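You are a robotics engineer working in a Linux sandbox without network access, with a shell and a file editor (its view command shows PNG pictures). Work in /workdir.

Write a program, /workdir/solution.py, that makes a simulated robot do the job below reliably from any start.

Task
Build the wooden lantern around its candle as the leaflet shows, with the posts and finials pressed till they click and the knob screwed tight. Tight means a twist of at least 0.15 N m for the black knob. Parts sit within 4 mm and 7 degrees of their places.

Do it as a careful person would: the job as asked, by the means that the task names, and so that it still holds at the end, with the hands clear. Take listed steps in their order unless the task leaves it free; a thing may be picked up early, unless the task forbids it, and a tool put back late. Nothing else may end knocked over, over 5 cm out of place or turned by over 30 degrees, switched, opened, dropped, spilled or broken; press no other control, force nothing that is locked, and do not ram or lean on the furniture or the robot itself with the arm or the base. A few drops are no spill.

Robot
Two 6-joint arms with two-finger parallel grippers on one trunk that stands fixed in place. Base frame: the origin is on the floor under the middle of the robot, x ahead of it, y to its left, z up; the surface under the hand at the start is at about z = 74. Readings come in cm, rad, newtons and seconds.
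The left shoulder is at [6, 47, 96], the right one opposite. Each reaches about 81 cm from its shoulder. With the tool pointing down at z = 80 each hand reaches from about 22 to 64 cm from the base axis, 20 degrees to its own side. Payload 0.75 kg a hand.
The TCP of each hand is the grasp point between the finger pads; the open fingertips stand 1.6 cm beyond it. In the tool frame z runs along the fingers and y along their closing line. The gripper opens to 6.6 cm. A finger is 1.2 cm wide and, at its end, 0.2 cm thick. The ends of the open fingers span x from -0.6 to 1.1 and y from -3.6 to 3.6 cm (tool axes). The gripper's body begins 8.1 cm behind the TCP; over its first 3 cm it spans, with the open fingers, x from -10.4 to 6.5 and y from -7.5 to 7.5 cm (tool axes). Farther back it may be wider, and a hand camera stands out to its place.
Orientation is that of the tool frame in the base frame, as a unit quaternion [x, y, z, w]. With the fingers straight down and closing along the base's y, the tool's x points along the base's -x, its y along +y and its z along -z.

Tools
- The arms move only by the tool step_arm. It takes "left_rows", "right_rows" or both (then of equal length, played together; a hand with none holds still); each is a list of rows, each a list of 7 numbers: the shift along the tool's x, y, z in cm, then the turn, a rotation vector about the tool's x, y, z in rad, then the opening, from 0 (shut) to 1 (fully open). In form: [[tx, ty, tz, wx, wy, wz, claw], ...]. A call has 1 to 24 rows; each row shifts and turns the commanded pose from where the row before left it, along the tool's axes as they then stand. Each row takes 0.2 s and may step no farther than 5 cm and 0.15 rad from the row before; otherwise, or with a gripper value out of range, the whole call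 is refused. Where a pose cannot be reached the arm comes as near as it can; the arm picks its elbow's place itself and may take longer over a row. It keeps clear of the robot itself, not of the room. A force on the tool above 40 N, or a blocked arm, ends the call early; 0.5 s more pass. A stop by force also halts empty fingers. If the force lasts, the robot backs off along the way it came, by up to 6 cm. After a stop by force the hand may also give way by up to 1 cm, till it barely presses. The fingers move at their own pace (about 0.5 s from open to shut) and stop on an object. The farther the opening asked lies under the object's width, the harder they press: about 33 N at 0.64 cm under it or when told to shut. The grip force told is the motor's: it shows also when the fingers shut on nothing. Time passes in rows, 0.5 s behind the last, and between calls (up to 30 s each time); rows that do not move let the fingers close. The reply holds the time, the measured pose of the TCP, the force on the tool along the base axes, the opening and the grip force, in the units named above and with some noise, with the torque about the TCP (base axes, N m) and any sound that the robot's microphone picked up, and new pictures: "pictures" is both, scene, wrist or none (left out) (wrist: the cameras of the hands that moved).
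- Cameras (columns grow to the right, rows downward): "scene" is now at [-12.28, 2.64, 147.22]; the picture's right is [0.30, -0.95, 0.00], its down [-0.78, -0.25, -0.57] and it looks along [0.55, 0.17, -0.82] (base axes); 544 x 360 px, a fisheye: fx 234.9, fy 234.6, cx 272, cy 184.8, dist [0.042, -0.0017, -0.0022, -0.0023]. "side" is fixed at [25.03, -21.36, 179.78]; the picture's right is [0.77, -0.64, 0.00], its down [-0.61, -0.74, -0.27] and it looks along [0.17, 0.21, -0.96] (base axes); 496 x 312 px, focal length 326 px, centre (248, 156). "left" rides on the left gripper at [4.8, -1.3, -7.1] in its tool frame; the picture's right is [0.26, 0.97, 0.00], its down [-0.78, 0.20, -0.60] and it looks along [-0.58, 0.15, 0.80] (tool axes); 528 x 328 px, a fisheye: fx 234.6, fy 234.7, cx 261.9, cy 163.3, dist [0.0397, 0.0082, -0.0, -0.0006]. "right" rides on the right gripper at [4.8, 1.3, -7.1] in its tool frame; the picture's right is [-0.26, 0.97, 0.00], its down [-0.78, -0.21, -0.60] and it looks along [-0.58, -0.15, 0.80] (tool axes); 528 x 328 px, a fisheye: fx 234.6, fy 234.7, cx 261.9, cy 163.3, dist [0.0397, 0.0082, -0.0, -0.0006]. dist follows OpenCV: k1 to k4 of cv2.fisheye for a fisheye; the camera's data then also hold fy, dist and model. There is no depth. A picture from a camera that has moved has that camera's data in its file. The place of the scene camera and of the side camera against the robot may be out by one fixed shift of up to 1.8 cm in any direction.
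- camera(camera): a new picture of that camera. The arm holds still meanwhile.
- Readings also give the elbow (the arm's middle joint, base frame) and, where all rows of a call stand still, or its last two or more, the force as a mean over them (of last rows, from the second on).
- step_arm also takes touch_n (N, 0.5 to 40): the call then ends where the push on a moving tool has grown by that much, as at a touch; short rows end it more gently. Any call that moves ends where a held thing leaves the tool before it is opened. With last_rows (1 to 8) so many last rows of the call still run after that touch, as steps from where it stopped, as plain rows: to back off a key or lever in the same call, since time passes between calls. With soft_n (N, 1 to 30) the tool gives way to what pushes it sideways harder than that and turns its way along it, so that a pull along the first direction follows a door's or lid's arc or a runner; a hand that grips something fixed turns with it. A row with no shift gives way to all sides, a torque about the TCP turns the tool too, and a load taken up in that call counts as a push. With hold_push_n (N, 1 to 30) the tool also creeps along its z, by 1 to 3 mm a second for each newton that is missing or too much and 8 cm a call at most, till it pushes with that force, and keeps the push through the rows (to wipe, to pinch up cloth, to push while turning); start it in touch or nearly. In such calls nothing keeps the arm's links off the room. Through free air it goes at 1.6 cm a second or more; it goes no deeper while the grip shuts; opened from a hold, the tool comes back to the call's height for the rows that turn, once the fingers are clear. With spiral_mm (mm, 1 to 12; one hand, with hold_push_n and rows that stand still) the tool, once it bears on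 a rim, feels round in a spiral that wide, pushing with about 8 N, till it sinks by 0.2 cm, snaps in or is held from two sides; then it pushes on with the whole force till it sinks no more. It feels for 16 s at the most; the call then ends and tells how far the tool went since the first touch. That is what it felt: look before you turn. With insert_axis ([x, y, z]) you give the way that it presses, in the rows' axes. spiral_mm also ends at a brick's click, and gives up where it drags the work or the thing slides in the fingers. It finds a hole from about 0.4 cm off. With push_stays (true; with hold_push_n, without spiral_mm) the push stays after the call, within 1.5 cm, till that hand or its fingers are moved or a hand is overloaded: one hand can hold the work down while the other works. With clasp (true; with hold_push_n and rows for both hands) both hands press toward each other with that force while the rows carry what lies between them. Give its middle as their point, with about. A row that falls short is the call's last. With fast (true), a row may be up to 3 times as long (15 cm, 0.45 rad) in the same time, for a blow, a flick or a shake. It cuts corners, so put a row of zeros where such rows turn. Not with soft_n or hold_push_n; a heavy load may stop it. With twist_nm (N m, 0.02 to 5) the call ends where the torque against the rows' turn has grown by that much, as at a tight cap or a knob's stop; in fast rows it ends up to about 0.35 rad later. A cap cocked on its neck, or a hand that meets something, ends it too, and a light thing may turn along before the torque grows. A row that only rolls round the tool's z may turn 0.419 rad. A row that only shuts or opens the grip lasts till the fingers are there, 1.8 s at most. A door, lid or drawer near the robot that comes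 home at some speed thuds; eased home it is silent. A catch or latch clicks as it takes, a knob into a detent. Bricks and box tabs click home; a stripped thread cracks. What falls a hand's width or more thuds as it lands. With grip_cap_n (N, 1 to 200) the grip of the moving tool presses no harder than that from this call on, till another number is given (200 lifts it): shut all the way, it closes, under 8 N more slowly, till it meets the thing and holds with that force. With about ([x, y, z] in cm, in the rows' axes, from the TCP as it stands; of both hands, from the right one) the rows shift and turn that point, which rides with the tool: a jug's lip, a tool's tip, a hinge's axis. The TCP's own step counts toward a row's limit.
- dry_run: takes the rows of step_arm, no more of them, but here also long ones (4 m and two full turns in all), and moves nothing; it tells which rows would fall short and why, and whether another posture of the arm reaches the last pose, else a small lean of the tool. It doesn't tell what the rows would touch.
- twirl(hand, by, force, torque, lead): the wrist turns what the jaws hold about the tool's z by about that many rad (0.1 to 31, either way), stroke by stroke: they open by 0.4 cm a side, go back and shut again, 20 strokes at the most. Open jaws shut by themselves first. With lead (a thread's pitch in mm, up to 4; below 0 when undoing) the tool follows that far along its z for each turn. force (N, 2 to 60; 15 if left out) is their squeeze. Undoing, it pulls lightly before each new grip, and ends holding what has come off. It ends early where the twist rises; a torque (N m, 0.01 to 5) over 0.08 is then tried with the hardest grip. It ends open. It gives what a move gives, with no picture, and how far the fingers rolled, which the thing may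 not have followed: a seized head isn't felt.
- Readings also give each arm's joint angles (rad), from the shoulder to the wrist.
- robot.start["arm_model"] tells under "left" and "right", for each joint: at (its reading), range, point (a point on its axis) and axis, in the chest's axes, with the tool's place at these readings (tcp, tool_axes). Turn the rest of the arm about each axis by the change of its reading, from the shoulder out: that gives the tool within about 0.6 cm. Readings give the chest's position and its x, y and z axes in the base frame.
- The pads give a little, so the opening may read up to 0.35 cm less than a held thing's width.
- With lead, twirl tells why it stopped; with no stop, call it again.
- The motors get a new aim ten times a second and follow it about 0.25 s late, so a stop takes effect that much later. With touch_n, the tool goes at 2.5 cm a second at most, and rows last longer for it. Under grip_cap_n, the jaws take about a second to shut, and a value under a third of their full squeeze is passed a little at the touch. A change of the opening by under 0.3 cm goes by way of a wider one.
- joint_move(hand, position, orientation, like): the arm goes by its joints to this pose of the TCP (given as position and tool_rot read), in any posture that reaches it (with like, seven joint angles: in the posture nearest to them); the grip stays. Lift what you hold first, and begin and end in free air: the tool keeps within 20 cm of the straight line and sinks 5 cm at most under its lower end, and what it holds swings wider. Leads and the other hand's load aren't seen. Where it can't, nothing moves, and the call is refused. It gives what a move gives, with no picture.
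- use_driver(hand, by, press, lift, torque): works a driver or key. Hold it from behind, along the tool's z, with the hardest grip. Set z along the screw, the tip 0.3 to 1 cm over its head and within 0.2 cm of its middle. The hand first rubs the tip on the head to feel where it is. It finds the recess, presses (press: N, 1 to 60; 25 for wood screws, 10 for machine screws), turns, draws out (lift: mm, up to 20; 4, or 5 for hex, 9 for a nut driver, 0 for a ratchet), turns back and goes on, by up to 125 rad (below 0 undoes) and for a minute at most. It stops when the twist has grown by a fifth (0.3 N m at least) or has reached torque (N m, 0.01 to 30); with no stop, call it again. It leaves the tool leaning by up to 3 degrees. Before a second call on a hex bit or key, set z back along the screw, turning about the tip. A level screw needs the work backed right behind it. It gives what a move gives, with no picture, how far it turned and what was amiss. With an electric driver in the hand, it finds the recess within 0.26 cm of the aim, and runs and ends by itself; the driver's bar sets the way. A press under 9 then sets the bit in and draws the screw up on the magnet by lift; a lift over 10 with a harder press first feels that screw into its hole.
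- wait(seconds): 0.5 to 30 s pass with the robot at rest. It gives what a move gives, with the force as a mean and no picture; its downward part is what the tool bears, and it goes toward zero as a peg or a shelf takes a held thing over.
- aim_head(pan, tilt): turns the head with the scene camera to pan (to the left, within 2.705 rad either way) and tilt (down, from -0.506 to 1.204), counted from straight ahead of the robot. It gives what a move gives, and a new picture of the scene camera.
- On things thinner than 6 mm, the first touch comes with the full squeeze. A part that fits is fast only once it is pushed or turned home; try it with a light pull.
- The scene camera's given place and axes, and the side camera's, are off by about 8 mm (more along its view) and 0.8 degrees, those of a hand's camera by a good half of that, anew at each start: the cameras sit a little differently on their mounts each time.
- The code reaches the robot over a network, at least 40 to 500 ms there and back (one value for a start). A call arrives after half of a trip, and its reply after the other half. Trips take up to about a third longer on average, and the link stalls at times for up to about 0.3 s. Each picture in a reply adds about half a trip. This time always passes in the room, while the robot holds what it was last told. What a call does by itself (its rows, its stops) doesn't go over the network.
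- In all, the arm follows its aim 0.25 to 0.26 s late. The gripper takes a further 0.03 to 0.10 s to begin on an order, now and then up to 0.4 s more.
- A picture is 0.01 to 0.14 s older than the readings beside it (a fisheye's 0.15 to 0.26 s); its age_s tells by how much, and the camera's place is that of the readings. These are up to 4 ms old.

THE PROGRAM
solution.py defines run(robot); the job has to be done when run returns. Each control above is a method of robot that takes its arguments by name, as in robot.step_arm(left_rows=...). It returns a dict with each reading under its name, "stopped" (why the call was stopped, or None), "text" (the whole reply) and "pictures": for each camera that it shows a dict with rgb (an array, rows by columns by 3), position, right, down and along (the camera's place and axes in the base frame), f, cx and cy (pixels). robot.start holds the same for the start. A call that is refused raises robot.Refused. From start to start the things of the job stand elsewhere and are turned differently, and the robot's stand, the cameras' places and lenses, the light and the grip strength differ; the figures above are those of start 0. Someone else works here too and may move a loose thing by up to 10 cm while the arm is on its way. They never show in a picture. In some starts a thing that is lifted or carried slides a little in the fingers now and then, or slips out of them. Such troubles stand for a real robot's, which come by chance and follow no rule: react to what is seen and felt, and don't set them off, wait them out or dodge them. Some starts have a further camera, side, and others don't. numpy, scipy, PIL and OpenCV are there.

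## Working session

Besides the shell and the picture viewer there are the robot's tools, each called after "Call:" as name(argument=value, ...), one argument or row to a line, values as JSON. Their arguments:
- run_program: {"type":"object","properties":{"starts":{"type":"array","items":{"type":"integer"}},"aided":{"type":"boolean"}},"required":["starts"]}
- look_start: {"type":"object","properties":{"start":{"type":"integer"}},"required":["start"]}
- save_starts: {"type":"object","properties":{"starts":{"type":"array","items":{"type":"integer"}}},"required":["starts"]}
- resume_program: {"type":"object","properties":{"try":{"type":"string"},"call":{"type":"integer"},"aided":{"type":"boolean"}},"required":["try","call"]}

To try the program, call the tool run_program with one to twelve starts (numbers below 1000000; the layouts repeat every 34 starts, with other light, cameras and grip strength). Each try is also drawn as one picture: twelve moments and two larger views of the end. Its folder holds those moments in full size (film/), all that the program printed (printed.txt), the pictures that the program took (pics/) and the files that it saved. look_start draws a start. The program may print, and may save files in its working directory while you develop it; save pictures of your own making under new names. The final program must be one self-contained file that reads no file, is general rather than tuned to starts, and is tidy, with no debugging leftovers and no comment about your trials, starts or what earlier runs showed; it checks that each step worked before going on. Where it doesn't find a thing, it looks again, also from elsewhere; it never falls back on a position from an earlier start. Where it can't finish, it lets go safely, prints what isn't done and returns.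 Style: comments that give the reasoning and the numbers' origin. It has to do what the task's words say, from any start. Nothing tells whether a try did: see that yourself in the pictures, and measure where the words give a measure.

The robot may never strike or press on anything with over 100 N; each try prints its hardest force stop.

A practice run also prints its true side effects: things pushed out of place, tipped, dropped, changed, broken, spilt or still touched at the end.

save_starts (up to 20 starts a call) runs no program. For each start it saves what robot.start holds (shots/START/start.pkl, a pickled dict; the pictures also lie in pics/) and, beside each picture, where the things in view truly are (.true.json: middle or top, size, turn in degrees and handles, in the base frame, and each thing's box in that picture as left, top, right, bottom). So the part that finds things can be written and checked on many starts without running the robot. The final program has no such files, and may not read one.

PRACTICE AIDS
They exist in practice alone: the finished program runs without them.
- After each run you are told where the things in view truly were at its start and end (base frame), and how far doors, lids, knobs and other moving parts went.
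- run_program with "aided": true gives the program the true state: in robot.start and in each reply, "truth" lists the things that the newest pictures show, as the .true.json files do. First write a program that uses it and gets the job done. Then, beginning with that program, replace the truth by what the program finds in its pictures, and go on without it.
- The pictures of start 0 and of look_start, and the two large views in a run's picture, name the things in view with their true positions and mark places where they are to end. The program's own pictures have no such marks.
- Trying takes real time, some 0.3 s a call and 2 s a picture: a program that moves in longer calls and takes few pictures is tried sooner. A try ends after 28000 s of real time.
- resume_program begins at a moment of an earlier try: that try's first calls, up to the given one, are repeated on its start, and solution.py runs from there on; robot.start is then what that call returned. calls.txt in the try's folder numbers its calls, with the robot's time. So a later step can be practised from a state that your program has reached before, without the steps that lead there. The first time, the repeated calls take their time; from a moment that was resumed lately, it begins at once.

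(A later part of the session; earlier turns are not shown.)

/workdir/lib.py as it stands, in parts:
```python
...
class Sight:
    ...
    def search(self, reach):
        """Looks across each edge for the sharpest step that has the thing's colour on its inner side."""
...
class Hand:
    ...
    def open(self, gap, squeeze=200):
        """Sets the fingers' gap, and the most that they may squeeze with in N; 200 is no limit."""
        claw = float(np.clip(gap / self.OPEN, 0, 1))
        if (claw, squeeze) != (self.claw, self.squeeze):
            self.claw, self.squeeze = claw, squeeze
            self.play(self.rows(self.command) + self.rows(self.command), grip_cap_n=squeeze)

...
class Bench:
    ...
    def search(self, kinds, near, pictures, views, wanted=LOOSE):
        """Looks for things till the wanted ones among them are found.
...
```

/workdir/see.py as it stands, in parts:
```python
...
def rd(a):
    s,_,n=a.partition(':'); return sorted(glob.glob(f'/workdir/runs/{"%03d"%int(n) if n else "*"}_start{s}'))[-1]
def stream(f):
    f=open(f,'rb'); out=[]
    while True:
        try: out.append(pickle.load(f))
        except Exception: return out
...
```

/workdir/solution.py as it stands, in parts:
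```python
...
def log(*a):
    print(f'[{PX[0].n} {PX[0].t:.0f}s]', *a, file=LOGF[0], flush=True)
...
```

View /workdir/runs/023_start80/film.png

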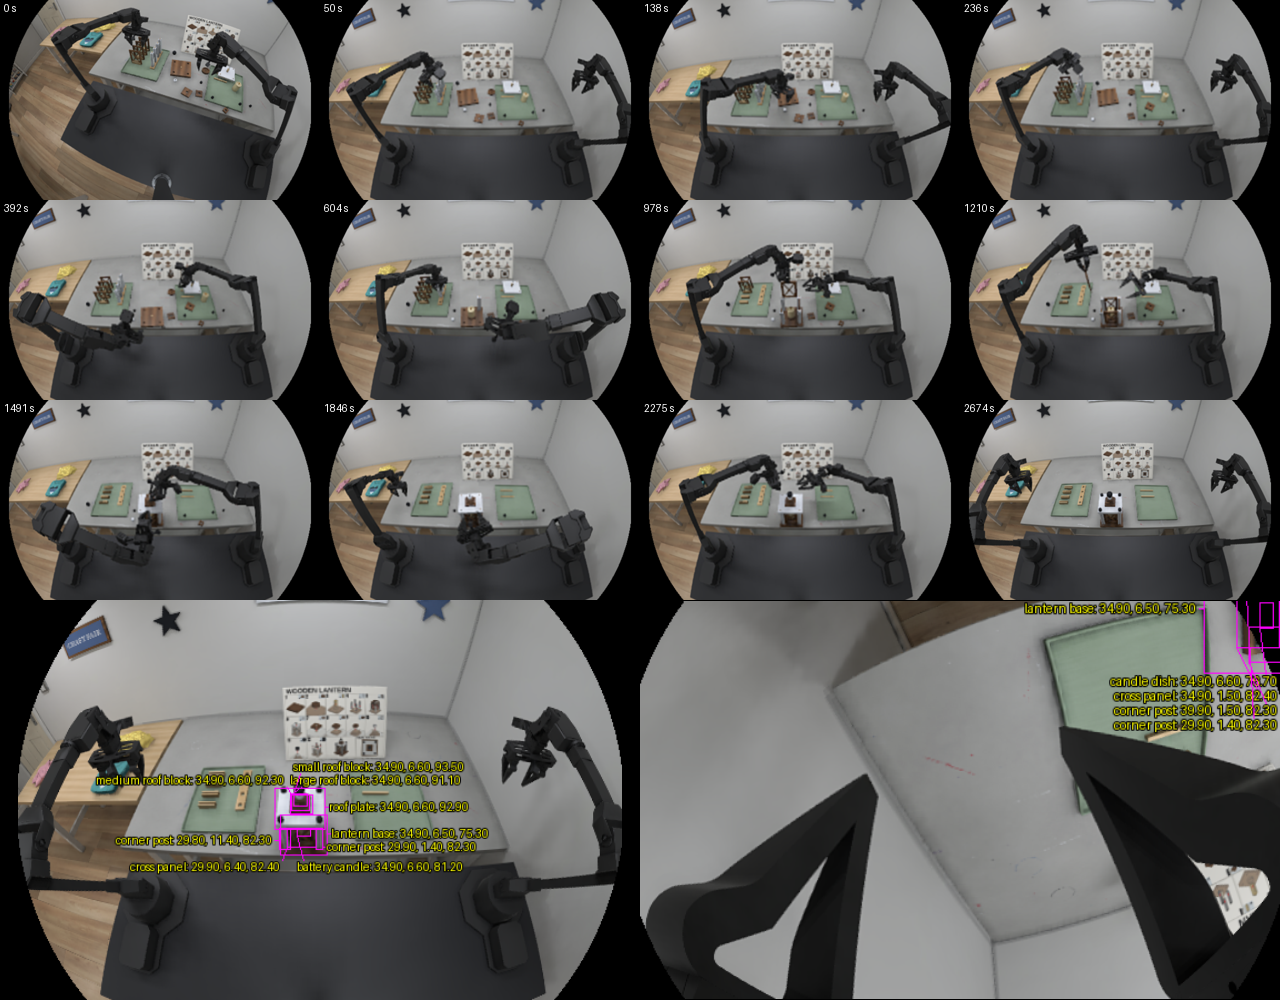

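```bash
cd /workdir; cat cl.sh; cat lg.py; sh cl.sh 80 1001 1101
```

```text
# cl.sh START from to : very compact log (hover, sink, trace, troubles)
python lg.py $1 "^\[$2 " 999 | awk -v a=$2 -v b=$3 '$1>=a && $1<=b' | grep -v " off \|=====" | sed 's/ miss / /; s/hover /h/; s/ aim / a/; s/sink /S/; s/ step_arm//; s/ [lr] \.[0-9]* [a-z]* /~/g; s/ LOW [a-z]* [^ ]*//g; s/ in [-0-9,]*$//; s/trace /T/' | cut -c1-${4:-70} | tr '\n' '|'; echo
# lg.py START[:RUN] [from-regex] [n]: compact log
import sys,re
from see import rd
t=open(rd(sys.argv[1])+'/log.txt').read().split('\n'); k=0
if len(sys.argv)>2: k=next(i for i,l in enumerate(t) if re.search(sys.argv[2],l))
out=[]
for l in t[k:]:
    if 'stops so far' in l and 'stopped' not in l: continue
    if l.startswith('  ') and 'Trouble' not in l and '--tb' not in sys.argv: continue
    l=re.sub(r'(?<![0-9])0\.','.',re.sub(r' +',' ',l)).replace('[ ','[').replace(' ]',']').replace('look ','').replace('-. ','0 ')
    l=re.sub(r'^\[(\d+) \d+s\]',r'\1',l)
    if out and re.match(r'\d+ [lr] ',l) and re.match(r'\d+ [lr] ',out[-1]) and 'miss' in l and 'miss' in out[-1] and int(l.split()[0])==int(out[-1].split()[0])+1:
        out[-1]=out[-1].split(' miss')[0]+' '+l.split(' ',1)[1]
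    else: out.append(l[:330])
print('\n'.join(out[:int(sys.argv[3]) if len(sys.argv)>3 else 999]))
1001 plan finial right cost 1.9 tilt .4 open 3.1 lean .00 [38.08 -36.3|1012 shut 1.66 200|1014~.95/18|1017~1.00/16~1.00/9 -18,-22,179/4,-5,0|1019 h0 1,-12,89/-1,2,0 a0,0|1020~.94/16~.83/9 0,-14,86/5,-3,0|1022 h1 -4,14,102/-1,-1,0 a0,0|1023~1.00/16~.75/9 -5,13,101/2,-3,0|1025 h2 9,-11,106/-5,3,0 a0,0|1026~1.00/17~.86/9 7,-11,106/-3,0,0|1028 h3 2,-10,75/-5,4,0 a0,0|1029~.94/17~.97/8 2,-11,75/-5,3,0|1031 h4 -9,7,78/0,-2,0 a0,0|1032~1.00/17~1.00/9 -10,8,77/-1,-4,0|1034 h5 -5,3,91/1,4,0 a0,0|1035~1.00/16~.85/9 -6,3,90/3,3,0|1037 S.55 up .05 -5,9,41/3,5,0|1038 S.70 up .35 8,15,2/7,0,0|1039 S.12 up .49 9,14,4/11,-3,0|1040 press 4 z 92.46 gap 1.66|1041 ! ['heard: snap']|1041 press 9 z 92.45 gap 1.66|1042 ! ['heard: pop']|1045~1.00/34 |1046~1.00/20 |1046 left finial 1,-2,11/2,0,0|1046 X new Trouble('the finial has not clicked') < step add|1046 plan finial right cost 3.0 tilt .4 open 3.1 lean .00 [40.09 1.12 |1056 shut 1.67 200|1057~.91/20~1.00/10 4,0,11/0,2,0|1059 ! ['heard: snap']|1059 S.54 up .46 6,4,1/2,0,0|1062 plan finial right cost 1.8 tilt .2 open 3.1 lean .00 [39.82 -45.4|1078 shut 1.67 200|1080~1.00/18|1083~1.00/18~.58/2 -10,-8,167/-4,7,0|1085 h0 -10,-6,97/-2,2,0 a0,0|1086~1.00/18~.00/0 -12,-8,97/-7,4,0|1088 h1 -11,7,91/3,2,0 a0,0|1089~1.00/18~.00/0 -12,6,91/-2,3,0|1091 h2 -4,9,87/-1,-1,0 a0,0|1092~1.00/18~.00/0 -5,9,87/-2,-1,0|1094 S.56 up .06 -6,-5,41/-5,-1,0|1095 S.70 up .50 2,8,14/3,-4,0|1096 ! ['heard: snap']|1096 S.09 up .59 2,9,14/6,-6,0|1097 ! ['heard: pop']|1100~.95/33 |1101~.75/18 |1101 left finial 1,-1,11/1,1,0|1101 X new Trouble('the finial has not clicked') < step add|1101 plan finial left cost 2.9 tilt .1 open 3.1 lean .00 [29.76 1.15 9|
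```

```bash
cd /workdir; cat > u61.py <<'E'
# per finial: event string
import sys,re,glob
for d in sorted(glob.glob(f'runs/{sys.argv[1]}_start*')):
    kind=sys.argv[2]; cur=None; out=[]
    for l in open(d+'/log.txt'):
        m=re.match(r'\[(\d+) (\d+)s\] (.*)',l)
        if not m: continue
        n,t=int(m[1]),m[3].strip()
        if t.startswith('====='):
            if cur: out.append('  %d +%d %s'%(cur[0],n-cur[0],' '.join(cur[1])))
            cur=(n,[]) if t.split()[1]==kind else None
        elif cur:
            w=t.split()
            if w[0]=='plan': cur[1].append('%s:t%s'%(w[w.index('cost')-1][0],w[w.index('tilt')+1]))
            elif w[0]=='shut': cur[1].append('g'+w[1])
            elif w[0]=='hover': cur[1].append('h')
            elif w[0]=='hover!': cur[1].append('H!')
            elif w[0]=='sink': cur[1].append('s%.1f/%.2f'%(float(w[1]),float(w[3])))
            elif w[0]=='wiggle': cur[1].append('w'+w[2])
            elif w[0]=='felt': cur[1].append('f'+t[4:].replace(' ',''))
            elif w[0]=='press': cur[1].append('P'+w[1])
            elif w[0]=='!' and 'heard' in t: cur[1].append('<'+re.search('heard: ([a-z, ]*)',t)[1].upper()+'>')
            elif w[0]=='X': cur[1].append('X')
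    print(d[-2:]); print('\n'.join(o.replace('0.','.')[:260] for o in out))
E
python u61.py 023 finial
```

```text
80
  938 +32 l:t-.2 g1.67 h h s.6/.11 <SNAP> s.7/.32
  970 +31 r:t-.5 g1.71 h h s.5/.06 <SNAP> s.7/.62
  1001 +45 r:t.4 g1.66 h h h h h h s.6/.05 s.7/.35 s.1/.49 P4 <SNAP> P9 <POP> X
  1046 +16 r:t.4 g1.67 <SNAP> s.5/.46
  1062 +39 r:t.2 g1.67 h h h s.6/.06 s.7/.50 <SNAP> s.1/.59 <POP> X
  1101 +23 l:t.1 g1.7 <SNAP> s.7/.49
81
  878 +30 r:t-.5 g1.65 h h h s.5/.02 <SNAP> s.7/.65
  908 +33 r:t-.2 g1.69 h h h s.6/.01 <SNAP> s.7/.37
  941 +26 r:t-.1 g1.7 h s.6/-.01 <SNAP> s.7/.33
  967 +33 r:t-.1 g1.68 h s.6/-.02 <SNAP> s.7/.47
82
  986 +37 l:t-.2 g1.72 h h h h s.5/-.03 <SNAP> s.7/.29
  1023 +27 r:t.4 g1.67 h s.6/-.04 <SNAP> s.7/.38
  1050 +24 r:t-.2 g1.68 h s.7/-.02 <SNAP> s.7/.39
  1074 +35 r:t-.3 g1.69 h h s.6/.00 <SNAP> s.7/.53
83
  931 +37 l:t-.2 g1.65 h h s.5/.06 s.7/.39 s.1/.51 P4 P9 P15 X
  968 +15 l:t.2 g1.64 <SNAP> s.6/.42
  983 +31 r:t.4 g1.65 h h h s.5/.02 <SNAP> s.7/.31
  1014 +29 r:t.1 g1.69 h h h s.6/.09 <SNAP> s.7/.39
  1043 +31 r:t-.1 g1.72 h s.6/.04 <SNAP> s.7/.37
84
  804 +36 l:t.3 g1.68 h h h s.5/.00 <SNAP> s.7/.36
  840 +26 r:t-.6 g1.64 h <SNAP> h
  866 +29 r:t-.4 g1.62 h h s.6/.08 <SNAP> s.7/.43
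  895 +39 r:t.2 g1.66 h h h s.6/.09 s.7/.57 s.1/.65 P4 P9 P15 X
  934 +18 r:t.2 g1.67 <SNAP> s.7/.46
85
  850 +54 r:t.6 g1.66 s.7/.13 s.1/.24 l:t-.6 g1.68 h h h s.6/.03 <SNAP> s.7/.44
  904 +26 r:t.4 g1.67 h h h s.6/.07 <SNAP> s.7/.36
  930 +210 r:t.2 g1.63 h h s.6/.33 h s.6/.40 h s.6/.37 h s.6/.37 h s.6/.45 h s.6/.38 h s.5/.36 h s.5/.38 h s.6/.41 h s.6/.41 h s.6/.40 h s.5/.45 h s.6/.44 h s.5/.46 h s.6/.45 h s.6/.46 h s.6/.45 h s.6/.44 h s.6/.48 h s.6/.44 h s.6/.45 h s.6/.47 h s.6/.49 h s.6
  1140 +32 r:t.3 g1.66 h h h s.6/-.04 <SNAP> s.7/.34
  1172 +41 r:t.0 g1.7 h h s.5/.31 h s.7/-.05 s.7/.62 s.1/.71 P4 P9 P15 X
  1213 +21 r:t.1 <SNAP> g1.71
86
  772 +36 r:t.8 g1.64 h s.6/.13 s.7/.32 s.1/.43 P4 P9 P15 X
  808 +15 l:t.0 <SNAP> g1.66
  823 +32 r:t-.5 g1.66 h s.6/.13 s.7/.85 X
  855 +17 l:t.0 g1.64 <SNAP> s.6/.43
  872 +28 r:t.2 g1.67 h h s.5/.05 <SNAP> s.7/.34
  900 +28 r:t.1 g1.65 h s.7/.07 <SNAP> s.7/.36
87
  906 +28 l:t.4 g1.64 h h s.6/.03 <SNAP> s.7/.36
  934 +26 r:t-.2 g1.65 h s.6/.02 <SNAP> s.7/.55
  960 +31 r:t-.2 g1.69 h h s.6/-.13 <SNAP> s.7/.37
  991 +28 r:t-.3 g1.69 h s.6/.05 <SNAP> s.7/.43
88
  834 +28 r:t-.5 g1.65 h h h s.6/.04 <SNAP> s.7/.38
  862 +25 r:t-.2 g1.71 h h s.6/.08 <SNAP> s.7/.65
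  887 +25 r:t.1 g1.72 h s.6/.00 <SNAP> s.7/.33
  912 +31 r:t.2 g1.65 h h s.5/.05 <SNAP> s.7/.41
89
  824 +30 r:t.8 g1.64 h h s.6/.03 <SNAP> s.7/.34
  854 +24 r:t-.5 g1.64 h <SNAP> s.7/.10
  878 +24 r:t.2 g1.7 h s.6/.05 <SNAP> s.7/.39
  902 +34 r:t.0 g1.62 h h s.5/.08 <SNAP> s.7/.40
90
  830 +27 l:t.6 g1.64 h s.7/.05 <SNAP> s.7/.32
  857 +31 r:t-.6 g1.69 h h s.6/.06 <SNAP> s.7/.45
  888 +14 r:t.4 g1.98 X
  902 +148 r:t.4 g1.92 h h h h s.5/.29 h h h h h s.5/.41 h s.6/.49 h s.6/.44 h s.5/.47 h s.5/.42 h h s.5/.27 h h h h h h h s.5/.69 h h h s.6/.68 h s.6/.70 h s.5/.58 h s.5/.49 h s.5/.40 h X <THUD, THUD> X
  1050 +31 r:t.4 g.46 X
  1081 +35 r:t-.5 g.49 X
  1116 +38 r:t-.5 g.48 X
  1154 +41 r:t-.5 g.47 X
  1195 +32 r:t.4 g1.7 h <SNAP> s.7/-.28
91
  835 +30 l:t-.1 g1.66 h s.7/-.14 <SNAP> s.7/.33
  865 +155 r:t-.6 g1.64 h h h h h h h s.6/.26 h s.6/.85 h h s.5/.29 h h h h h s.6/.87 h s.5/.32 h s.6/.84 h s.5/.29 h h s.5/.29 h h h h s.6/.83 h s.5/.31 h s.5/.30 h s.6/.32 h s.5/.30 h s.5/.29 h s.6/.87 X s.7/.74
  1020 +27 r:t-.6 g1.64 h h s.5/-.07 <SNAP> s.7/.49
  1047 +27 r:t.3 g1.7 h s.7/.07 <SNAP> s.7/.31
  1074 +31 r:t.2 g1.72 h s.7/-.06 <SNAP> s.7/.42
```

```bash
cd /workdir; cat tr.py; cat u40.py; python lg.py 83 '^\[95[0-9] ' 32
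```

```text
# tr.py START a b names : changes of the truth
import sys,numpy as np
from see import *
d=rd(sys.argv[1]); L=stream(d+'/log.pkl'); n0=first(d); a,b=int(sys.argv[2]),int(sys.argv[3]); pat=sys.argv[4].split(',') if len(sys.argv)>4 else ['']
last={}
for k in range(a,min(b+1,n0+len(L))):
    T=L[k-n0][2].get('truth')
    if not T: continue
    out=[]
    for t in T:
        if not any(p in t['name'] for p in pat): continue
        v=(*t['centre'],t['yaw'],t['tilt']); old=last.setdefault(t['name'],[])
        same=[o for o in old if np.abs(np.subtract(o[:3],v[:3])).max()<.25 and abs((o[3]-v[3]+180)%360-180)<2.5 and abs(o[4]-v[4])<2.5]
        if not same:
            old[:]=[o for o in old if np.abs(np.subtract(o[:3],v[:3])).max()>1.5][-6:]+[v]; out.append('%s %.1f,%.1f,%.1f y%d t%d'%(t['name'].replace('roof ','').replace('corner ','').replace('cross ','').replace(' block','').split()[-1],*v))
    if out: print(k,'; '.join(out))
# u40.py START a b : readings per call
import sys,numpy as np
from see import *
d=rd(sys.argv[1]); L=stream(d+'/log.pkl'); n0=first(d); a,b=int(sys.argv[2]),int(sys.argv[3]); pat=sys.argv[4] if len(sys.argv)>4 else None
for k in range(a,b+1):
    name,kw,r,ex=L[k-n0]
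    if name=='camera':
        if pat: print(k,'cam',kw['camera'],[(t['name'][-8:],np.round(t.get('middle',t.get('top')),2).tolist(),t.get('turn',t.get('turned'))) for t in r.get('truth',[]) if any(p in t['name'] for p in pat.split(','))])
        continue
    s='left' if 'left_rows' in kw or kw.get('hand')=='left' else 'right'
    print(k,name[:5],s[0],len(kw.get(s+'_rows',[])),'p',r[s+'_position'],'F',r[s+'_ft_force'],'T',r[s+'_torque'],'gap',r[s+'_finger_gap'],r[s+'_finger_force'],'roll',r[s+'_joint angles'][-1],[l[:60] for l in r['text'].split('\n') if l.startswith(('heard','stopped'))] or '')
950 hover 0 miss 9,10,89/2,0,0 aim -1,0
951 l .83 fini .92/13 r .85 fini .88/11 miss 9,8,86/-3,-1,0 in 7,-32,66
953 hover 1 miss -5,-1,97/-2,-1,0 aim 0,0
954 l .81 fini .92/13 r .84 fini .87/10 miss -4,-2,95/-7,-3,0 in 7,-31,71
956 sink .53 up .06 miss -3,-6,41/-7,-3,0
957 sink .70 up .39 miss 3,-9,4/-14,-7,0
958 sink .11 up .51 miss 2,-8,6/-14,-7,0
959 press 4 z 92.26 gap 1.65
960 press 9 z 92.26 gap 1.65
961 press 15 z 92.27 gap 1.65
962 l .83 fini .92/13 r .85 fini 1.00/9 miss 1,-6,8/-18,-8,0 in 7,-31,74
967 l .86 fini .76/36 
968 r .86 fini 1.00/21 
968 left finial miss 0,-2,10/1,0,0
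968 X new Trouble('the finial has not clicked') < step add
968 ===== finial cpu 265 min 59
968 plan finial left cost 2.9 tilt .2 open 3.1 lean .00 [41.68 4.53 90.74] -> [41.68 4.55 90.64] q [.6 1.13 -.13 1.25 .61] [.61 1.14 -.13 1.25 .62]
971 l .88 fini .98/19 off [-.09 -.09 -11.1]
974 l .90 fini .93/33 off [.04 .09 -2.29]
976 l .88 fini .87/39 off [.04 -.08 -.]
977 shut 1.64 200
978 l .85 fini 1.00/14 r .85 fini 1.00/10 miss -7,-2,9/4,4,0 in 2,-5,5
980 ! step_arm ['heard: snap']
980 sink .58 up .42 miss -1,-6,-4/0,1,0
983 ===== finial cpu 268 min 60
983 plan finial right cost 2.2 tilt .4 open 3.1 lean .00 [32.58 -14.45 74.] -> [31.32 5.68 90.59] q [.66 1.73 .51 .96 -2.17] [.66 1.1 -.28 1.13 .96]
987 r .84 fini 1.00/20 off [-.06 -.08 -10.96]
990 r .91 fini .98/34 off [.15 -.04 -2.45]
992 r .90 fini .93/39 off [.01 .07 -.04]
993 shut 1.65 200
995 r .88 fini .70/19 in -9,-7,3
999 r .85 fini 1.00/18 l .86 fini .93/5 miss -21,1,197/1,-7,0 in -6,-14,-2
```

```bash
cd /workdir; python - <<'E'
from see import *
d=rd('83'); L=stream(d+'/log.pkl')
for k in (951,954,962,963,967,968,976,978,979):
    print(k,[t['name'] for t in L[k][2].get('truth',[])][-4:], len(L[k][2].get('truth',[])))
print(L[967][2]['truth'][-1])
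E
python u40.py 83 953 981; python u40.py 80 1037 1060;  python u40.py 80 1094 1098; python u40.py 86 845 872
```

```text
951 ['corner post', 'corner post', 'corner post', 'corner post'] 16
954 ['corner post', 'corner post', 'corner post', 'corner post'] 16
962 ['corner post', 'corner post', 'corner post', 'corner post'] 16
963 ['corner post', 'corner post', 'corner post', 'corner post'] 16
967 ['corner post', 'corner post', 'corner post', 'corner post'] 16
968 ['corner post', 'corner post', 'corner post', 'corner post'] 16
976 ['corner post', 'corner post', 'corner post', 'corner post'] 16
978 ['corner post', 'corner post', 'corner post', 'corner post'] 16
979 ['corner post', 'corner post', 'corner post', 'corner post'] 16
{'name': 'corner post', 'centre': [30.5, 5.7, 82.3], 'size': [2.0, 2.0, 15.0], 'yaw': -95.0, 'tilt': 0, 'foot_top_z': [74.8, 89.8]}
953 step_ l 10 p [40.66, 5.76, 93.06] F [1.5, -1.8, 3.4] T [0.16, 0.08, -0.04] gap 1.65 27.6 roll 2.552 
956 step_ l 5 p [40.67, 5.71, 92.52] F [0.9, -0.4, 2.0] T [0.18, 0.08, 0.0] gap 1.65 27.0 roll 2.552 
957 step_ l 8 p [40.73, 5.68, 92.15] F [2.8, -1.8, 13.2] T [0.22, 0.15, -0.04] gap 1.65 27.1 roll 2.548 
958 step_ l 6 p [40.73, 5.68, 92.16] F [2.1, -0.7, 12.2] T [0.17, 0.12, -0.03] gap 1.65 27.2 roll 2.546 
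959 step_ l 12 p [40.74, 5.67, 92.16] F [-0.9, 1.5, 10.3] T [0.01, 0.03, -0.03] gap 1.65 27.6 roll 2.545 
960 step_ l 12 p [40.74, 5.66, 92.16] F [-1.4, 2.9, 9.2] T [-0.04, -0.04, 0.01] gap 1.65 26.6 roll 2.545 
961 step_ l 12 p [40.75, 5.66, 92.16] F [-0.8, 1.9, 9.7] T [0.03, -0.02, -0.02] gap 1.65 26.8 roll 2.545 
964 step_ l 2 p [40.82, 5.72, 92.17] F [0.3, -0.7, 0.2] T [0.06, 0.08, 0.02] gap 3.04 0.1 roll 2.545 
965 step_ l 7 p [40.66, 6.23, 95.47] F [0.7, -1.2, -3.4] T [-0.17, -0.08, 0.05] gap 3.04 0.0 roll 2.546 
966 step_ l 2 p [40.67, 6.22, 95.49] F [0.9, -0.5, 0.5] T [0.04, 0.09, -0.04] gap 6.62 0.0 roll 2.546 
969 step_ l 24 p [33.37, 14.29, 117.42] F [1.9, -0.5, 3.5] T [0.14, 0.14, -0.02] gap 6.62 0.1 roll 0.805 
970 step_ l 15 p [40.3, 7.21, 103.41] F [0.3, -0.6, 1.8] T [0.15, 0.04, -0.02] gap 6.62 0.0 roll -0.592 
972 step_ l 2 p [40.29, 7.21, 103.35] F [0.7, -1.4, 3.3] T [0.08, 0.14, -0.03] gap 3.12 0.1 roll -0.592 
973 step_ l 9 p [40.78, 5.62, 94.81] F [1.1, -0.6, 2.9] T [0.13, 0.1, -0.01] gap 3.12 0.1 roll -0.604 
975 step_ l 5 p [40.71, 5.2, 92.6] F [0.7, -1.5, 2.6] T [0.14, 0.06, -0.04] gap 3.12 0.0 roll -0.606 
977 step_ l 2 p [40.73, 5.16, 92.53] F [-0.3, 0.6, 1.9] T [-0.02, 0.03, 0.01] gap 1.64 27.0 roll -0.606 
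980 step_ l 7 p [40.8, 5.11, 92.41] F [-0.7, 0.8, 9.8] T [0.23, 0.12, -0.06] gap 1.64 26.9 roll -0.606 ['heard: snap']
981 step_ l 2 p [40.79, 5.12, 92.41] F [1.2, 0.2, 2.0] T [0.04, 0.11, -0.02] gap 3.03 0.0 roll -0.606 
1037 step_ r 5 p [40.05, 1.47, 92.42] F [0.6, -0.4, 1.9] T [-0.13, 0.08, 0.0] gap 1.66 33.1 roll -0.129 
1038 step_ r 8 p [40.15, 1.51, 92.03] F [0.9, 1.1, 10.1] T [-0.29, 0.09, -0.01] gap 1.66 32.4 roll -0.133 
1039 step_ r 6 p [40.14, 1.5, 92.03] F [1.4, 2.3, 11.4] T [-0.23, 0.13, -0.02] gap 1.66 32.8 roll -0.133 
1040 step_ r 12 p [40.13, 1.51, 92.04] F [-3.2, -5.0, 8.4] T [0.0, 0.03, -0.05] gap 1.66 32.5 roll -0.129 
1041 step_ r 12 p [40.14, 1.51, 92.03] F [0.9, 1.4, 9.7] T [-0.21, 0.07, 0.02] gap 1.66 32.7 roll -0.127 ['heard: snap']
1042 step_ r 2 p [40.13, 1.58, 92.09] F [2.1, 3.6, 1.5] T [-0.16, 0.1, -0.01] gap 3.03 0.1 roll -0.127 ['heard: pop']
1043 step_ r 6 p [39.54, 0.65, 95.02] F [6.7, 10.2, -0.3] T [0.07, -0.06, 0.0] gap 3.03 0.1 roll -0.131 
1044 step_ r 2 p [39.5, 0.64, 95.06] F [6.7, 8.9, 0.9] T [0.06, -0.11, -0.02] gap 6.61 0.0 roll -0.133 
1047 step_ r 8 p [38.07, -2.26, 102.61] F [7.4, 9.7, 1.0] T [0.19, -0.04, -0.01] gap 6.61 0.1 roll -0.129 
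1049 step_ r 2 p [38.01, -2.35, 102.6] F [2.9, 5.0, -1.5] T [0.09, -0.12, 0.0] gap 3.1 0.0 roll -0.129 
1050 step_ r 9 p [39.75, 0.62, 94.52] F [-5.4, -5.6, 0.3] T [-0.12, 0.0, 0.02] gap 3.1 0.2 roll -0.14 
1052 step_ r 6 p [40.18, 1.15, 92.21] F [-5.4, -7.2, 0.6] T [-0.17, 0.05, -0.01] gap 3.1 0.0 roll -0.14 
1054 step_ r 3 p [40.19, 1.46, 92.36] F [-5.0, -7.5, -0.4] T [0.13, -0.09, 0.0] gap 3.1 0.0 roll -0.138 
1056 step_ r 2 p [40.2, 1.57, 92.33] F [-5.0, -8.1, 0.8] T [0.15, -0.08, -0.01] gap 1.67 32.6 roll -0.127 
1059 step_ r 7 p [40.22, 1.6, 92.22] F [1.3, 0.8, 11.8] T [-0.23, 0.15, -0.01] gap 1.67 32.9 roll -0.127 ['heard: snap']
1060 step_ r 2 p [40.14, 1.63, 92.06] F [1.0, 2.0, 9.1] T [-0.19, 0.09, -0.04] gap 3.08 0.0 roll -0.134 
1094 step_ r 5 p [29.89, 1.53, 92.15] F [0.8, 0.9, 3.5] T [-0.18, 0.01, 0.0] gap 1.67 33.2 roll -0.22 
1095 step_ r 8 p [29.97, 1.63, 91.9] F [-1.0, -1.1, 14.4] T [-0.31, 0.14, 0.0] gap 1.67 32.9 roll -0.22 
1096 step_ r 6 p [29.97, 1.64, 91.9] F [0.2, -0.2, 12.9] T [-0.35, 0.18, -0.02] gap 1.67 32.5 roll -0.22 ['heard: snap']
1097 step_ r 2 p [29.94, 1.61, 91.92] F [-2.9, -5.7, -1.3] T [0.18, -0.06, 0.03] gap 3.07 0.1 roll -0.22 ['heard: pop']
1098 step_ r 7 p [29.86, 1.01, 95.42] F [0.6, 1.8, -3.5] T [0.17, -0.07, -0.06] gap 3.07 0.0 roll -0.223 
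845 step_ r 6 p [24.89, 8.56, 91.74] F [-0.7, 4.0, 8.0] T [-0.12, 0.08, -0.1] gap 1.65 28.8 roll -2.238 
848 step_ r 8 p [24.9, 8.75, 91.74] F [-0.9, 4.6, 14.0] T [-0.19, 0.0, -0.11] gap 1.65 27.7 roll -2.236 
851 step_ r 2 p [24.8, 8.86, 91.72] F [0.8, 1.3, 10.0] T [-0.08, -0.11, 0.04] gap 3.03 0.0 roll -2.234 
852 step_ r 7 p [23.38, 8.06, 94.66] F [1.4, 12.0, -1.3] T [0.13, -0.08, 0.07] gap 3.08 0.0 roll -2.229 
853 step_ r 2 p [23.37, 7.99, 94.67] F [1.4, 8.9, -0.6] T [0.12, 0.01, 0.07] gap 6.55 0.1 roll -2.229 
856 step_ r 24 p [24.26, -1.79, 111.59] F [6.2, 9.7, 5.3] T [-0.11, -0.02, 0.03] gap 6.55 0.1 roll -1.216 
857 step_ r 14 p [26.52, -6.33, 100.2] F [6.2, 6.0, -0.3] T [-0.06, 0.06, 0.16] gap 6.55 0.1 roll -0.78 
858 step_ l 24 p [22.33, 13.87, 97.59] F [-3.9, 4.2, -1.9] T [-0.11, -0.03, 0.09] gap 6.61 0.0 roll -1.258 
859 step_ l 17 p [24.72, 9.44, 103.36] F [-1.5, 2.9, -0.9] T [0.07, 0.07, 0.0] gap 6.61 0.1 roll -2.035 
861 step_ l 2 p [24.73, 9.42, 103.38] F [-1.8, 4.1, -1.1] T [-0.05, -0.03, -0.03] gap 3.1 0.1 roll -2.04 
862 step_ l 9 p [24.74, 9.54, 94.87] F [0.3, -0.3, 2.7] T [0.14, 0.06, -0.01] gap 3.1 0.1 roll -2.039 
864 step_ l 6 p [24.85, 9.65, 92.54] F [-0.3, -2.3, 2.6] T [0.15, 0.02, -0.03] gap 3.1 0.2 roll -2.04 
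866 step_ l 2 p [24.82, 9.64, 92.43] F [0.2, 0.1, 2.3] T [0.06, -0.03, -0.06] gap 1.64 27.8 roll -2.035 
869 step_ l 8 p [24.89, 9.54, 92.31] F [-1.9, 2.5, 11.7] T [0.01, -0.01, 0.0] gap 1.64 27.3 roll -2.037 ['heard: snap']
870 step_ l 2 p [24.88, 9.54, 92.32] F [0.3, 0.5, -0.2] T [0.05, 0.02, 0.02] gap 3.07 0.0 roll -2.037 
871 step_ l 6 p [24.85, 9.58, 95.38] F [1.1, -0.4, -4.6] T [-0.13, -0.05, -0.01] gap 3.07 0.1 roll -2.037 
872 step_ l 2 p [24.85, 9.57, 95.39] F [0.4, -0.1, 0.5] T [0.07, 0.06, 0.02] gap 6.54 0.0 roll -2.037 
```

```bash
cd /workdir; python lg.py 85 '^\[930 ' 42; python see.py 85 936 939 943 946 949 950 958 959 --raw --crop=130,20,400,230 --sc=1.5 --cols=4
```

```text
930 ===== finial cpu 243 min 52
930 plan finial right cost 2.6 tilt .2 open 3.1 lean .00 [37.21 -36.33 74.53] -> [39.69 -1.42 90.59] q [.42 2.13 -.27 .69 2.35] [.66 1.05 .08 1.24 -.23]
935 r .94 fini .95/19 off [.09 .14 -11.12]
938 r .77 fini .95/32 off [.02 .23 -2.33]
940 r .85 fini .85/38 off [-.04 .12 .07]
941 shut 1.63 200
943 trace finial .98 -10,0,-81,0,15,0
943 r .97 fini .90/10 in -9,-82,18
946 r .84 fini 1.00/10 l .79 fini 1.00/8 miss -35,19,200/-21,13,0 in -16,-69,40
948 hover 0 miss 8,-12,78/-3,8,0 aim 0,0
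949 r .88 fini .90/10 l .79 fini 1.00/7 miss 8,-12,75/-14,12,0 in -15,-68,52
951 hover 1 miss -6,6,95/0,-6,0 aim 0,0
952 r .90 fini .90/10 l .79 fini 1.00/8 miss -6,4,95/-9,-3,0 in -15,-68,61
954 sink .56 up .33 miss 3,15,68/-1,-7,0
955 r .84 fini 1.00/10 l .81 fini 1.00/8 miss 0,16,74/-22,0,0 in -17,-73,83
957 hover 2 miss 1,-4,89/0,1,0 aim 0,-8
958 r .87 fini .90/10 l .80 fini 1.00/9 miss 2,0,92/-12,5,0 in -17,-73,95
960 sink .59 up .40 miss 11,5,74/-7,-1,0
961 r .88 fini .70/10 l .81 fini .92/8 miss 6,2,70/-27,6,0 in -16,-73,116
963 hover 3 miss 2,-5,90/4,-2,0 aim -1,-6
964 r .88 fini .90/10 l .81 fini .94/8 miss 4,-6,93/1,0,0 in -15,-75,119
966 sink .58 up .37 miss 8,0,72/5,-2,0
967 r .88 fini .70/10 l .81 fini 1.00/7 miss 7,-2,72/-2,2,0 in -14,-76,126
969 hover 4 miss -14,-15,93/0,-5,0 aim -10,-5
970 r .87 fini .80/10 l .81 fini .94/9 miss -16,-12,93/-6,-3,0 in -14,-76,132
972 sink .55 up .37 miss -9,-6,72/-2,-1,0
973 r .90 fini .90/10 l .83 fini .93/7 miss -10,-7,72/-5,3,0 in -13,-76,136
975 hover 5 miss 0,4,84/-3,-3,0 aim -2,3
976 r .89 fini 1.00/9 l .84 fini 1.00/8 miss 1,6,84/-6,-1,0 in -13,-76,141
978 sink .55 up .45 miss 8,12,80/1,0,0
979 r .93 fini 1.00/9 l .82 fini 1.00/9 miss 6,12,79/-4,2,0 in -13,-76,146
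981 hover 6 miss -4,-1,80/-4,1,0 aim -1,-3
982 r .89 fini 1.00/9 l .82 fini 1.00/9 miss -3,-2,80/-10,4,0 in -12,-77,153
984 sink .55 up .38 miss 2,3,73/-5,3,0
985 r .91 fini .78/9 l .82 fini 1.00/8 miss 1,1,73/-9,6,0 in -11,-77,158
987 hover 7 miss -3,1,96/-1,-2,0 aim -6,-4
988 r .87 fini 1.00/9 l .82 fini .93/8 miss 0,7,92/-2,3,0 in -14,-73,161
990 sink .52 up .36 miss 4,6,71/-1,6,0
991 r .93 fini 1.00/9 l .83 fini 1.00/8 miss 2,4,74/1,5,0 in -12,-76,159
993 hover 8 miss -13,-7,93/4,1,0 aim -10,-6
994 r .90 fini .89/9 l .83 fini 1.00/8 miss -12,-6,92/-1,3,0 in -12,-76,165
996 sink .54 up .38 miss -5,-3,73/3,3,0Traceback (most recent call last):
  File "/workdir/see.py", line 24, in <module>
    n=int(a); f=list(P[n].values())[0]; im=np.array(Image.open(f).convert('RGB')); h,w=im.shape[:2]
                     ~^^^
KeyError: 936
```

View /workdir/v/a.png

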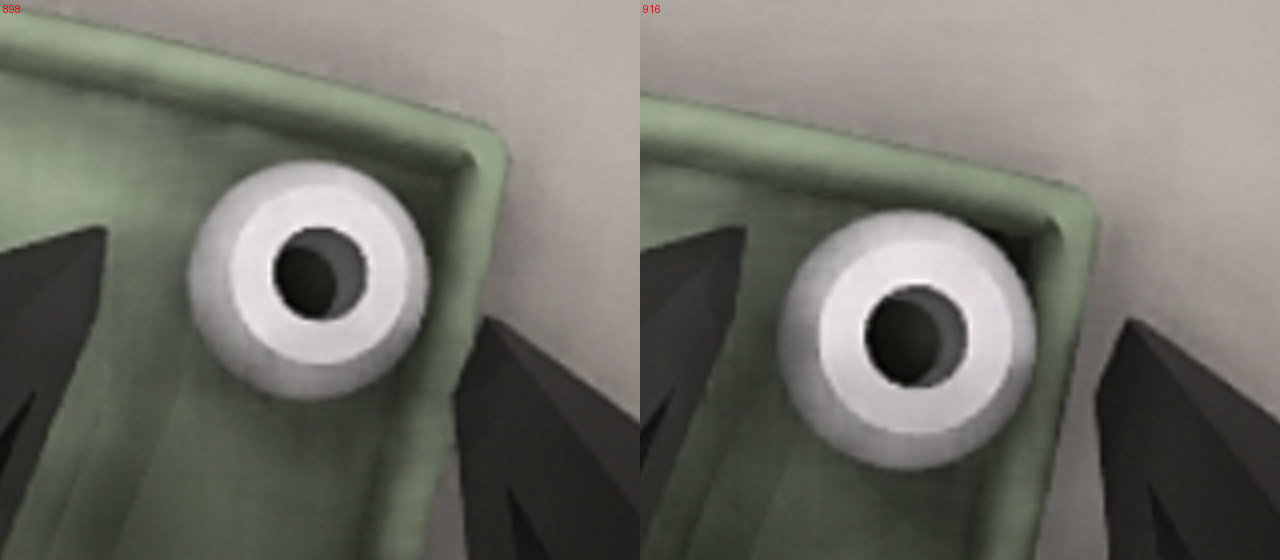

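```bash
cd /workdir; python see.py 85 938 940 943 945 949 950 955 956 --raw --crop=130,20,400,230 --sc=1.5 --cols=4; python u40.py 85 939 954
```

```text
939 step_ r 6 p [37.09, -36.94, 76.56] F [1.2, 0.9, 3.7] T [-0.09, 0.17, -0.1] gap 3.03 0.1 roll 2.354 
941 step_ r 2 p [37.06, -36.95, 76.48] F [-1.9, -0.9, 1.1] T [0.09, -0.19, 0.08] gap 1.63 22.1 roll 2.354 
942 step_ r 7 p [36.99, -37.0, 78.86] F [1.4, -0.1, -5.9] T [0.09, -0.18, 0.04] gap 1.63 21.8 roll 2.321 
944 step_ r 24 p [41.49, -8.64, 99.93] F [-6.8, -6.4, -2.5] T [0.12, -0.15, -0.02] gap 1.63 21.8 roll 0.246 
945 step_ r 16 p [39.51, -1.75, 93.71] F [0.5, 0.9, 2.4] T [-0.2, 0.09, 0.0] gap 1.63 21.9 roll -0.243 
948 step_ r 10 p [39.94, -2.08, 92.48] F [-0.5, -0.5, 2.8] T [-0.19, 0.06, 0.02] gap 1.63 22.0 roll -0.26 
951 step_ r 10 p [39.79, -1.91, 92.66] F [0.3, 0.7, 3.4] T [-0.21, 0.11, -0.01] gap 1.63 21.7 roll -0.257 
954 step_ r 5 p [39.88, -1.81, 92.39] F [1.9, 1.7, 8.4] T [-0.25, 0.09, 0.04] gap 1.63 22.3 roll -0.258 Traceback (most recent call last):
  File "/workdir/see.py", line 24, in <module>
    n=int(a); f=list(P[n].values())[0]; im=np.array(Image.open(f).convert('RGB')); h,w=im.shape[:2]
                     ~^^^
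KeyError: 945
```

View /workdir/v/a.png

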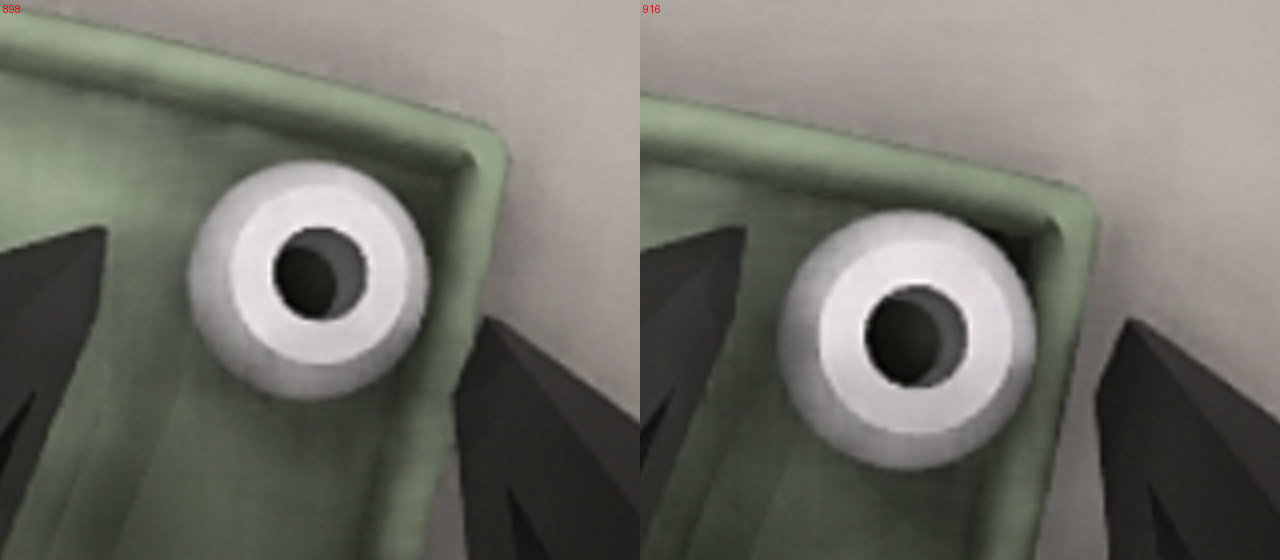

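```bash
cd /workdir; rm v/a.png; python see.py 85 938 940 943 946 949 950 955 956 --raw --crop=130,20,400,230 --sc=1.5 --cols=4; python lg.py 85 '^\[1118 ' 24; python u40.py 85 1124 1140
```

```text
1118 l .86 fini 1.00/4 miss 4,6,79/7,2,0 in -12,-81,181
1119 hover 29 miss -19,-12,88/-3,1,0 aim -12,-11
1120 r .91 fini 1.00/9 l .83 fini .87/4 miss -17,-10,87/0,2,0 in -12,-81,178
1122 sink .54 up .45 miss 1,6,80/15,0,0
1123 r .93 fini 1.00/9 l .85 fini 1.00/4 miss -2,4,80/15,0,0 in -12,-81,178
1124 X new Trouble('the finial does not go in') < step add carry_out transfer put insert enter
1126 r .88 fini 1.00/9 miss -1,7,331/15,2,0 in -12,-82,179
1130 r 1.00 fini 1.00/9 in -11,-82,176
1134 ! step_arm ['stopped in row 4 (right hand): the force on the tool passed its limit at 40 N (the readings are from after the stop); the commanded pose is now the measured one']
1134 X recover Trouble('the right arm was stopped: stopped in row 4 (right hand): the force on the tool passed its limit at 40 N (the readings are from after the stop); the commanded pose is now the measured one') < recover put_back put lower sink follow play
1135 sink 1.00 up .95 
1136 ! step_arm ['stopped in row 1 (right hand): the force on the tool passed its limit at 43 N (the readings are from after the stop); the commanded pose is now the measured one']
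1136 X recover Trouble('the right arm was stopped: stopped in row 1 (right hand): the force on the tool passed its limit at 43 N (the readings are from after the stop); the commanded pose is now the measured one') < recover set_down release open play
1140 r .96 fini .96/29 off [1.34 .04 -3.47]
1140 left finial 
1140 ===== finial cpu 294 min 64
1140 plan finial right cost 3.1 tilt .3 open 3.1 lean .00 [37.77 -36.44 74.5] -> [39.76 -1.28 90.59] q [.46 2.07 -.36 .79 2.48] [.58 1.21 .04 1.06 .04]
1142 r .96 fini .98/20 off [.2 -.34 -10.73]
1145 r .89 fini .87/32 off [.17 .05 -2.01]
1147 r .80 fini .78/38 off [.13 .06 .14]
1149 r .80 fini .77/38 off [0 -.21 .15]
1151 r .85 fini .85/38 off [-.17 .03 .03]
1152 shut 1.66 200
1154 r .95 fini .86/18 in -3,-5,4
1125 step_ r 7 p [39.94, -1.87, 94.94] F [2.9, 2.9, -3.0] T [0.16, -0.07, -0.06] gap 1.63 21.3 roll -0.702 
1127 joint r 0 p [39.92, -1.86, 94.98] F [0.4, 1.0, 0.1] T [-0.06, -0.02, 0.04] gap 1.63 22.7 roll -0.702 
1128 step_ r 24 p [43.31, -19.85, 87.64] F [8.0, 6.7, -1.6] T [-0.07, 0.17, -0.01] gap 1.63 22.1 roll 0.974 
1129 step_ r 21 p [37.12, -37.04, 76.88] F [1.7, 0.7, 2.2] T [-0.07, 0.13, -0.07] gap 1.63 22.1 roll 2.477 
1131 step_ r 4 p [37.09, -37.06, 76.4] F [-7.3, -5.4, 14.0] T [0.16, -0.14, -0.03] gap 1.63 22.2 roll 2.496 
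1132 step_ r 3 p [37.13, -37.03, 76.39] F [-8.3, -6.5, 16.5] T [0.11, -0.2, 0.09] gap 1.63 22.4 roll 2.503 
1133 step_ r 3 p [37.13, -37.03, 76.39] F [-3.7, -2.5, 18.6] T [-0.1, -0.01, -0.09] gap 1.63 21.9 roll 2.506 
1134 step_ r 4 p [37.12, -37.01, 76.4] F [-1.6, 0.0, 6.5] T [0.09, -0.13, 0.08] gap 1.63 21.5 roll 2.505 ['stopped in row 4 (right hand): the force on the tool passed ']
1135 step_ r 4 p [37.44, -36.93, 76.35] F [-11.7, -3.9, 30.2] T [-0.08, 0.1, -0.07] gap 1.62 22.3 roll 2.531 
1136 step_ r 2 p [37.38, -36.82, 76.43] F [0.4, -0.3, 3.6] T [0.05, -0.11, 0.01] gap 2.84 0.5 roll 2.529 ['stopped in row 1 (right hand): the force on the tool passed ']
1137 step_ r 6 p [37.49, -35.22, 79.48] F [1.1, -0.3, -4.5] T [0.1, -0.17, 0.12] gap 3.04 0.1 roll 2.506 
1138 step_ r 2 p [37.51, -35.2, 79.51] F [0.3, -0.2, -4.6] T [0.07, -0.13, 0.08] gap 6.55 0.1 roll 2.499 
1139 joint r 0 p [37.56, -35.12, 79.52] F [0.8, 0.3, 1.1] T [-0.19, 0.1, -0.01] gap 6.55 0.1 roll 2.498 
```

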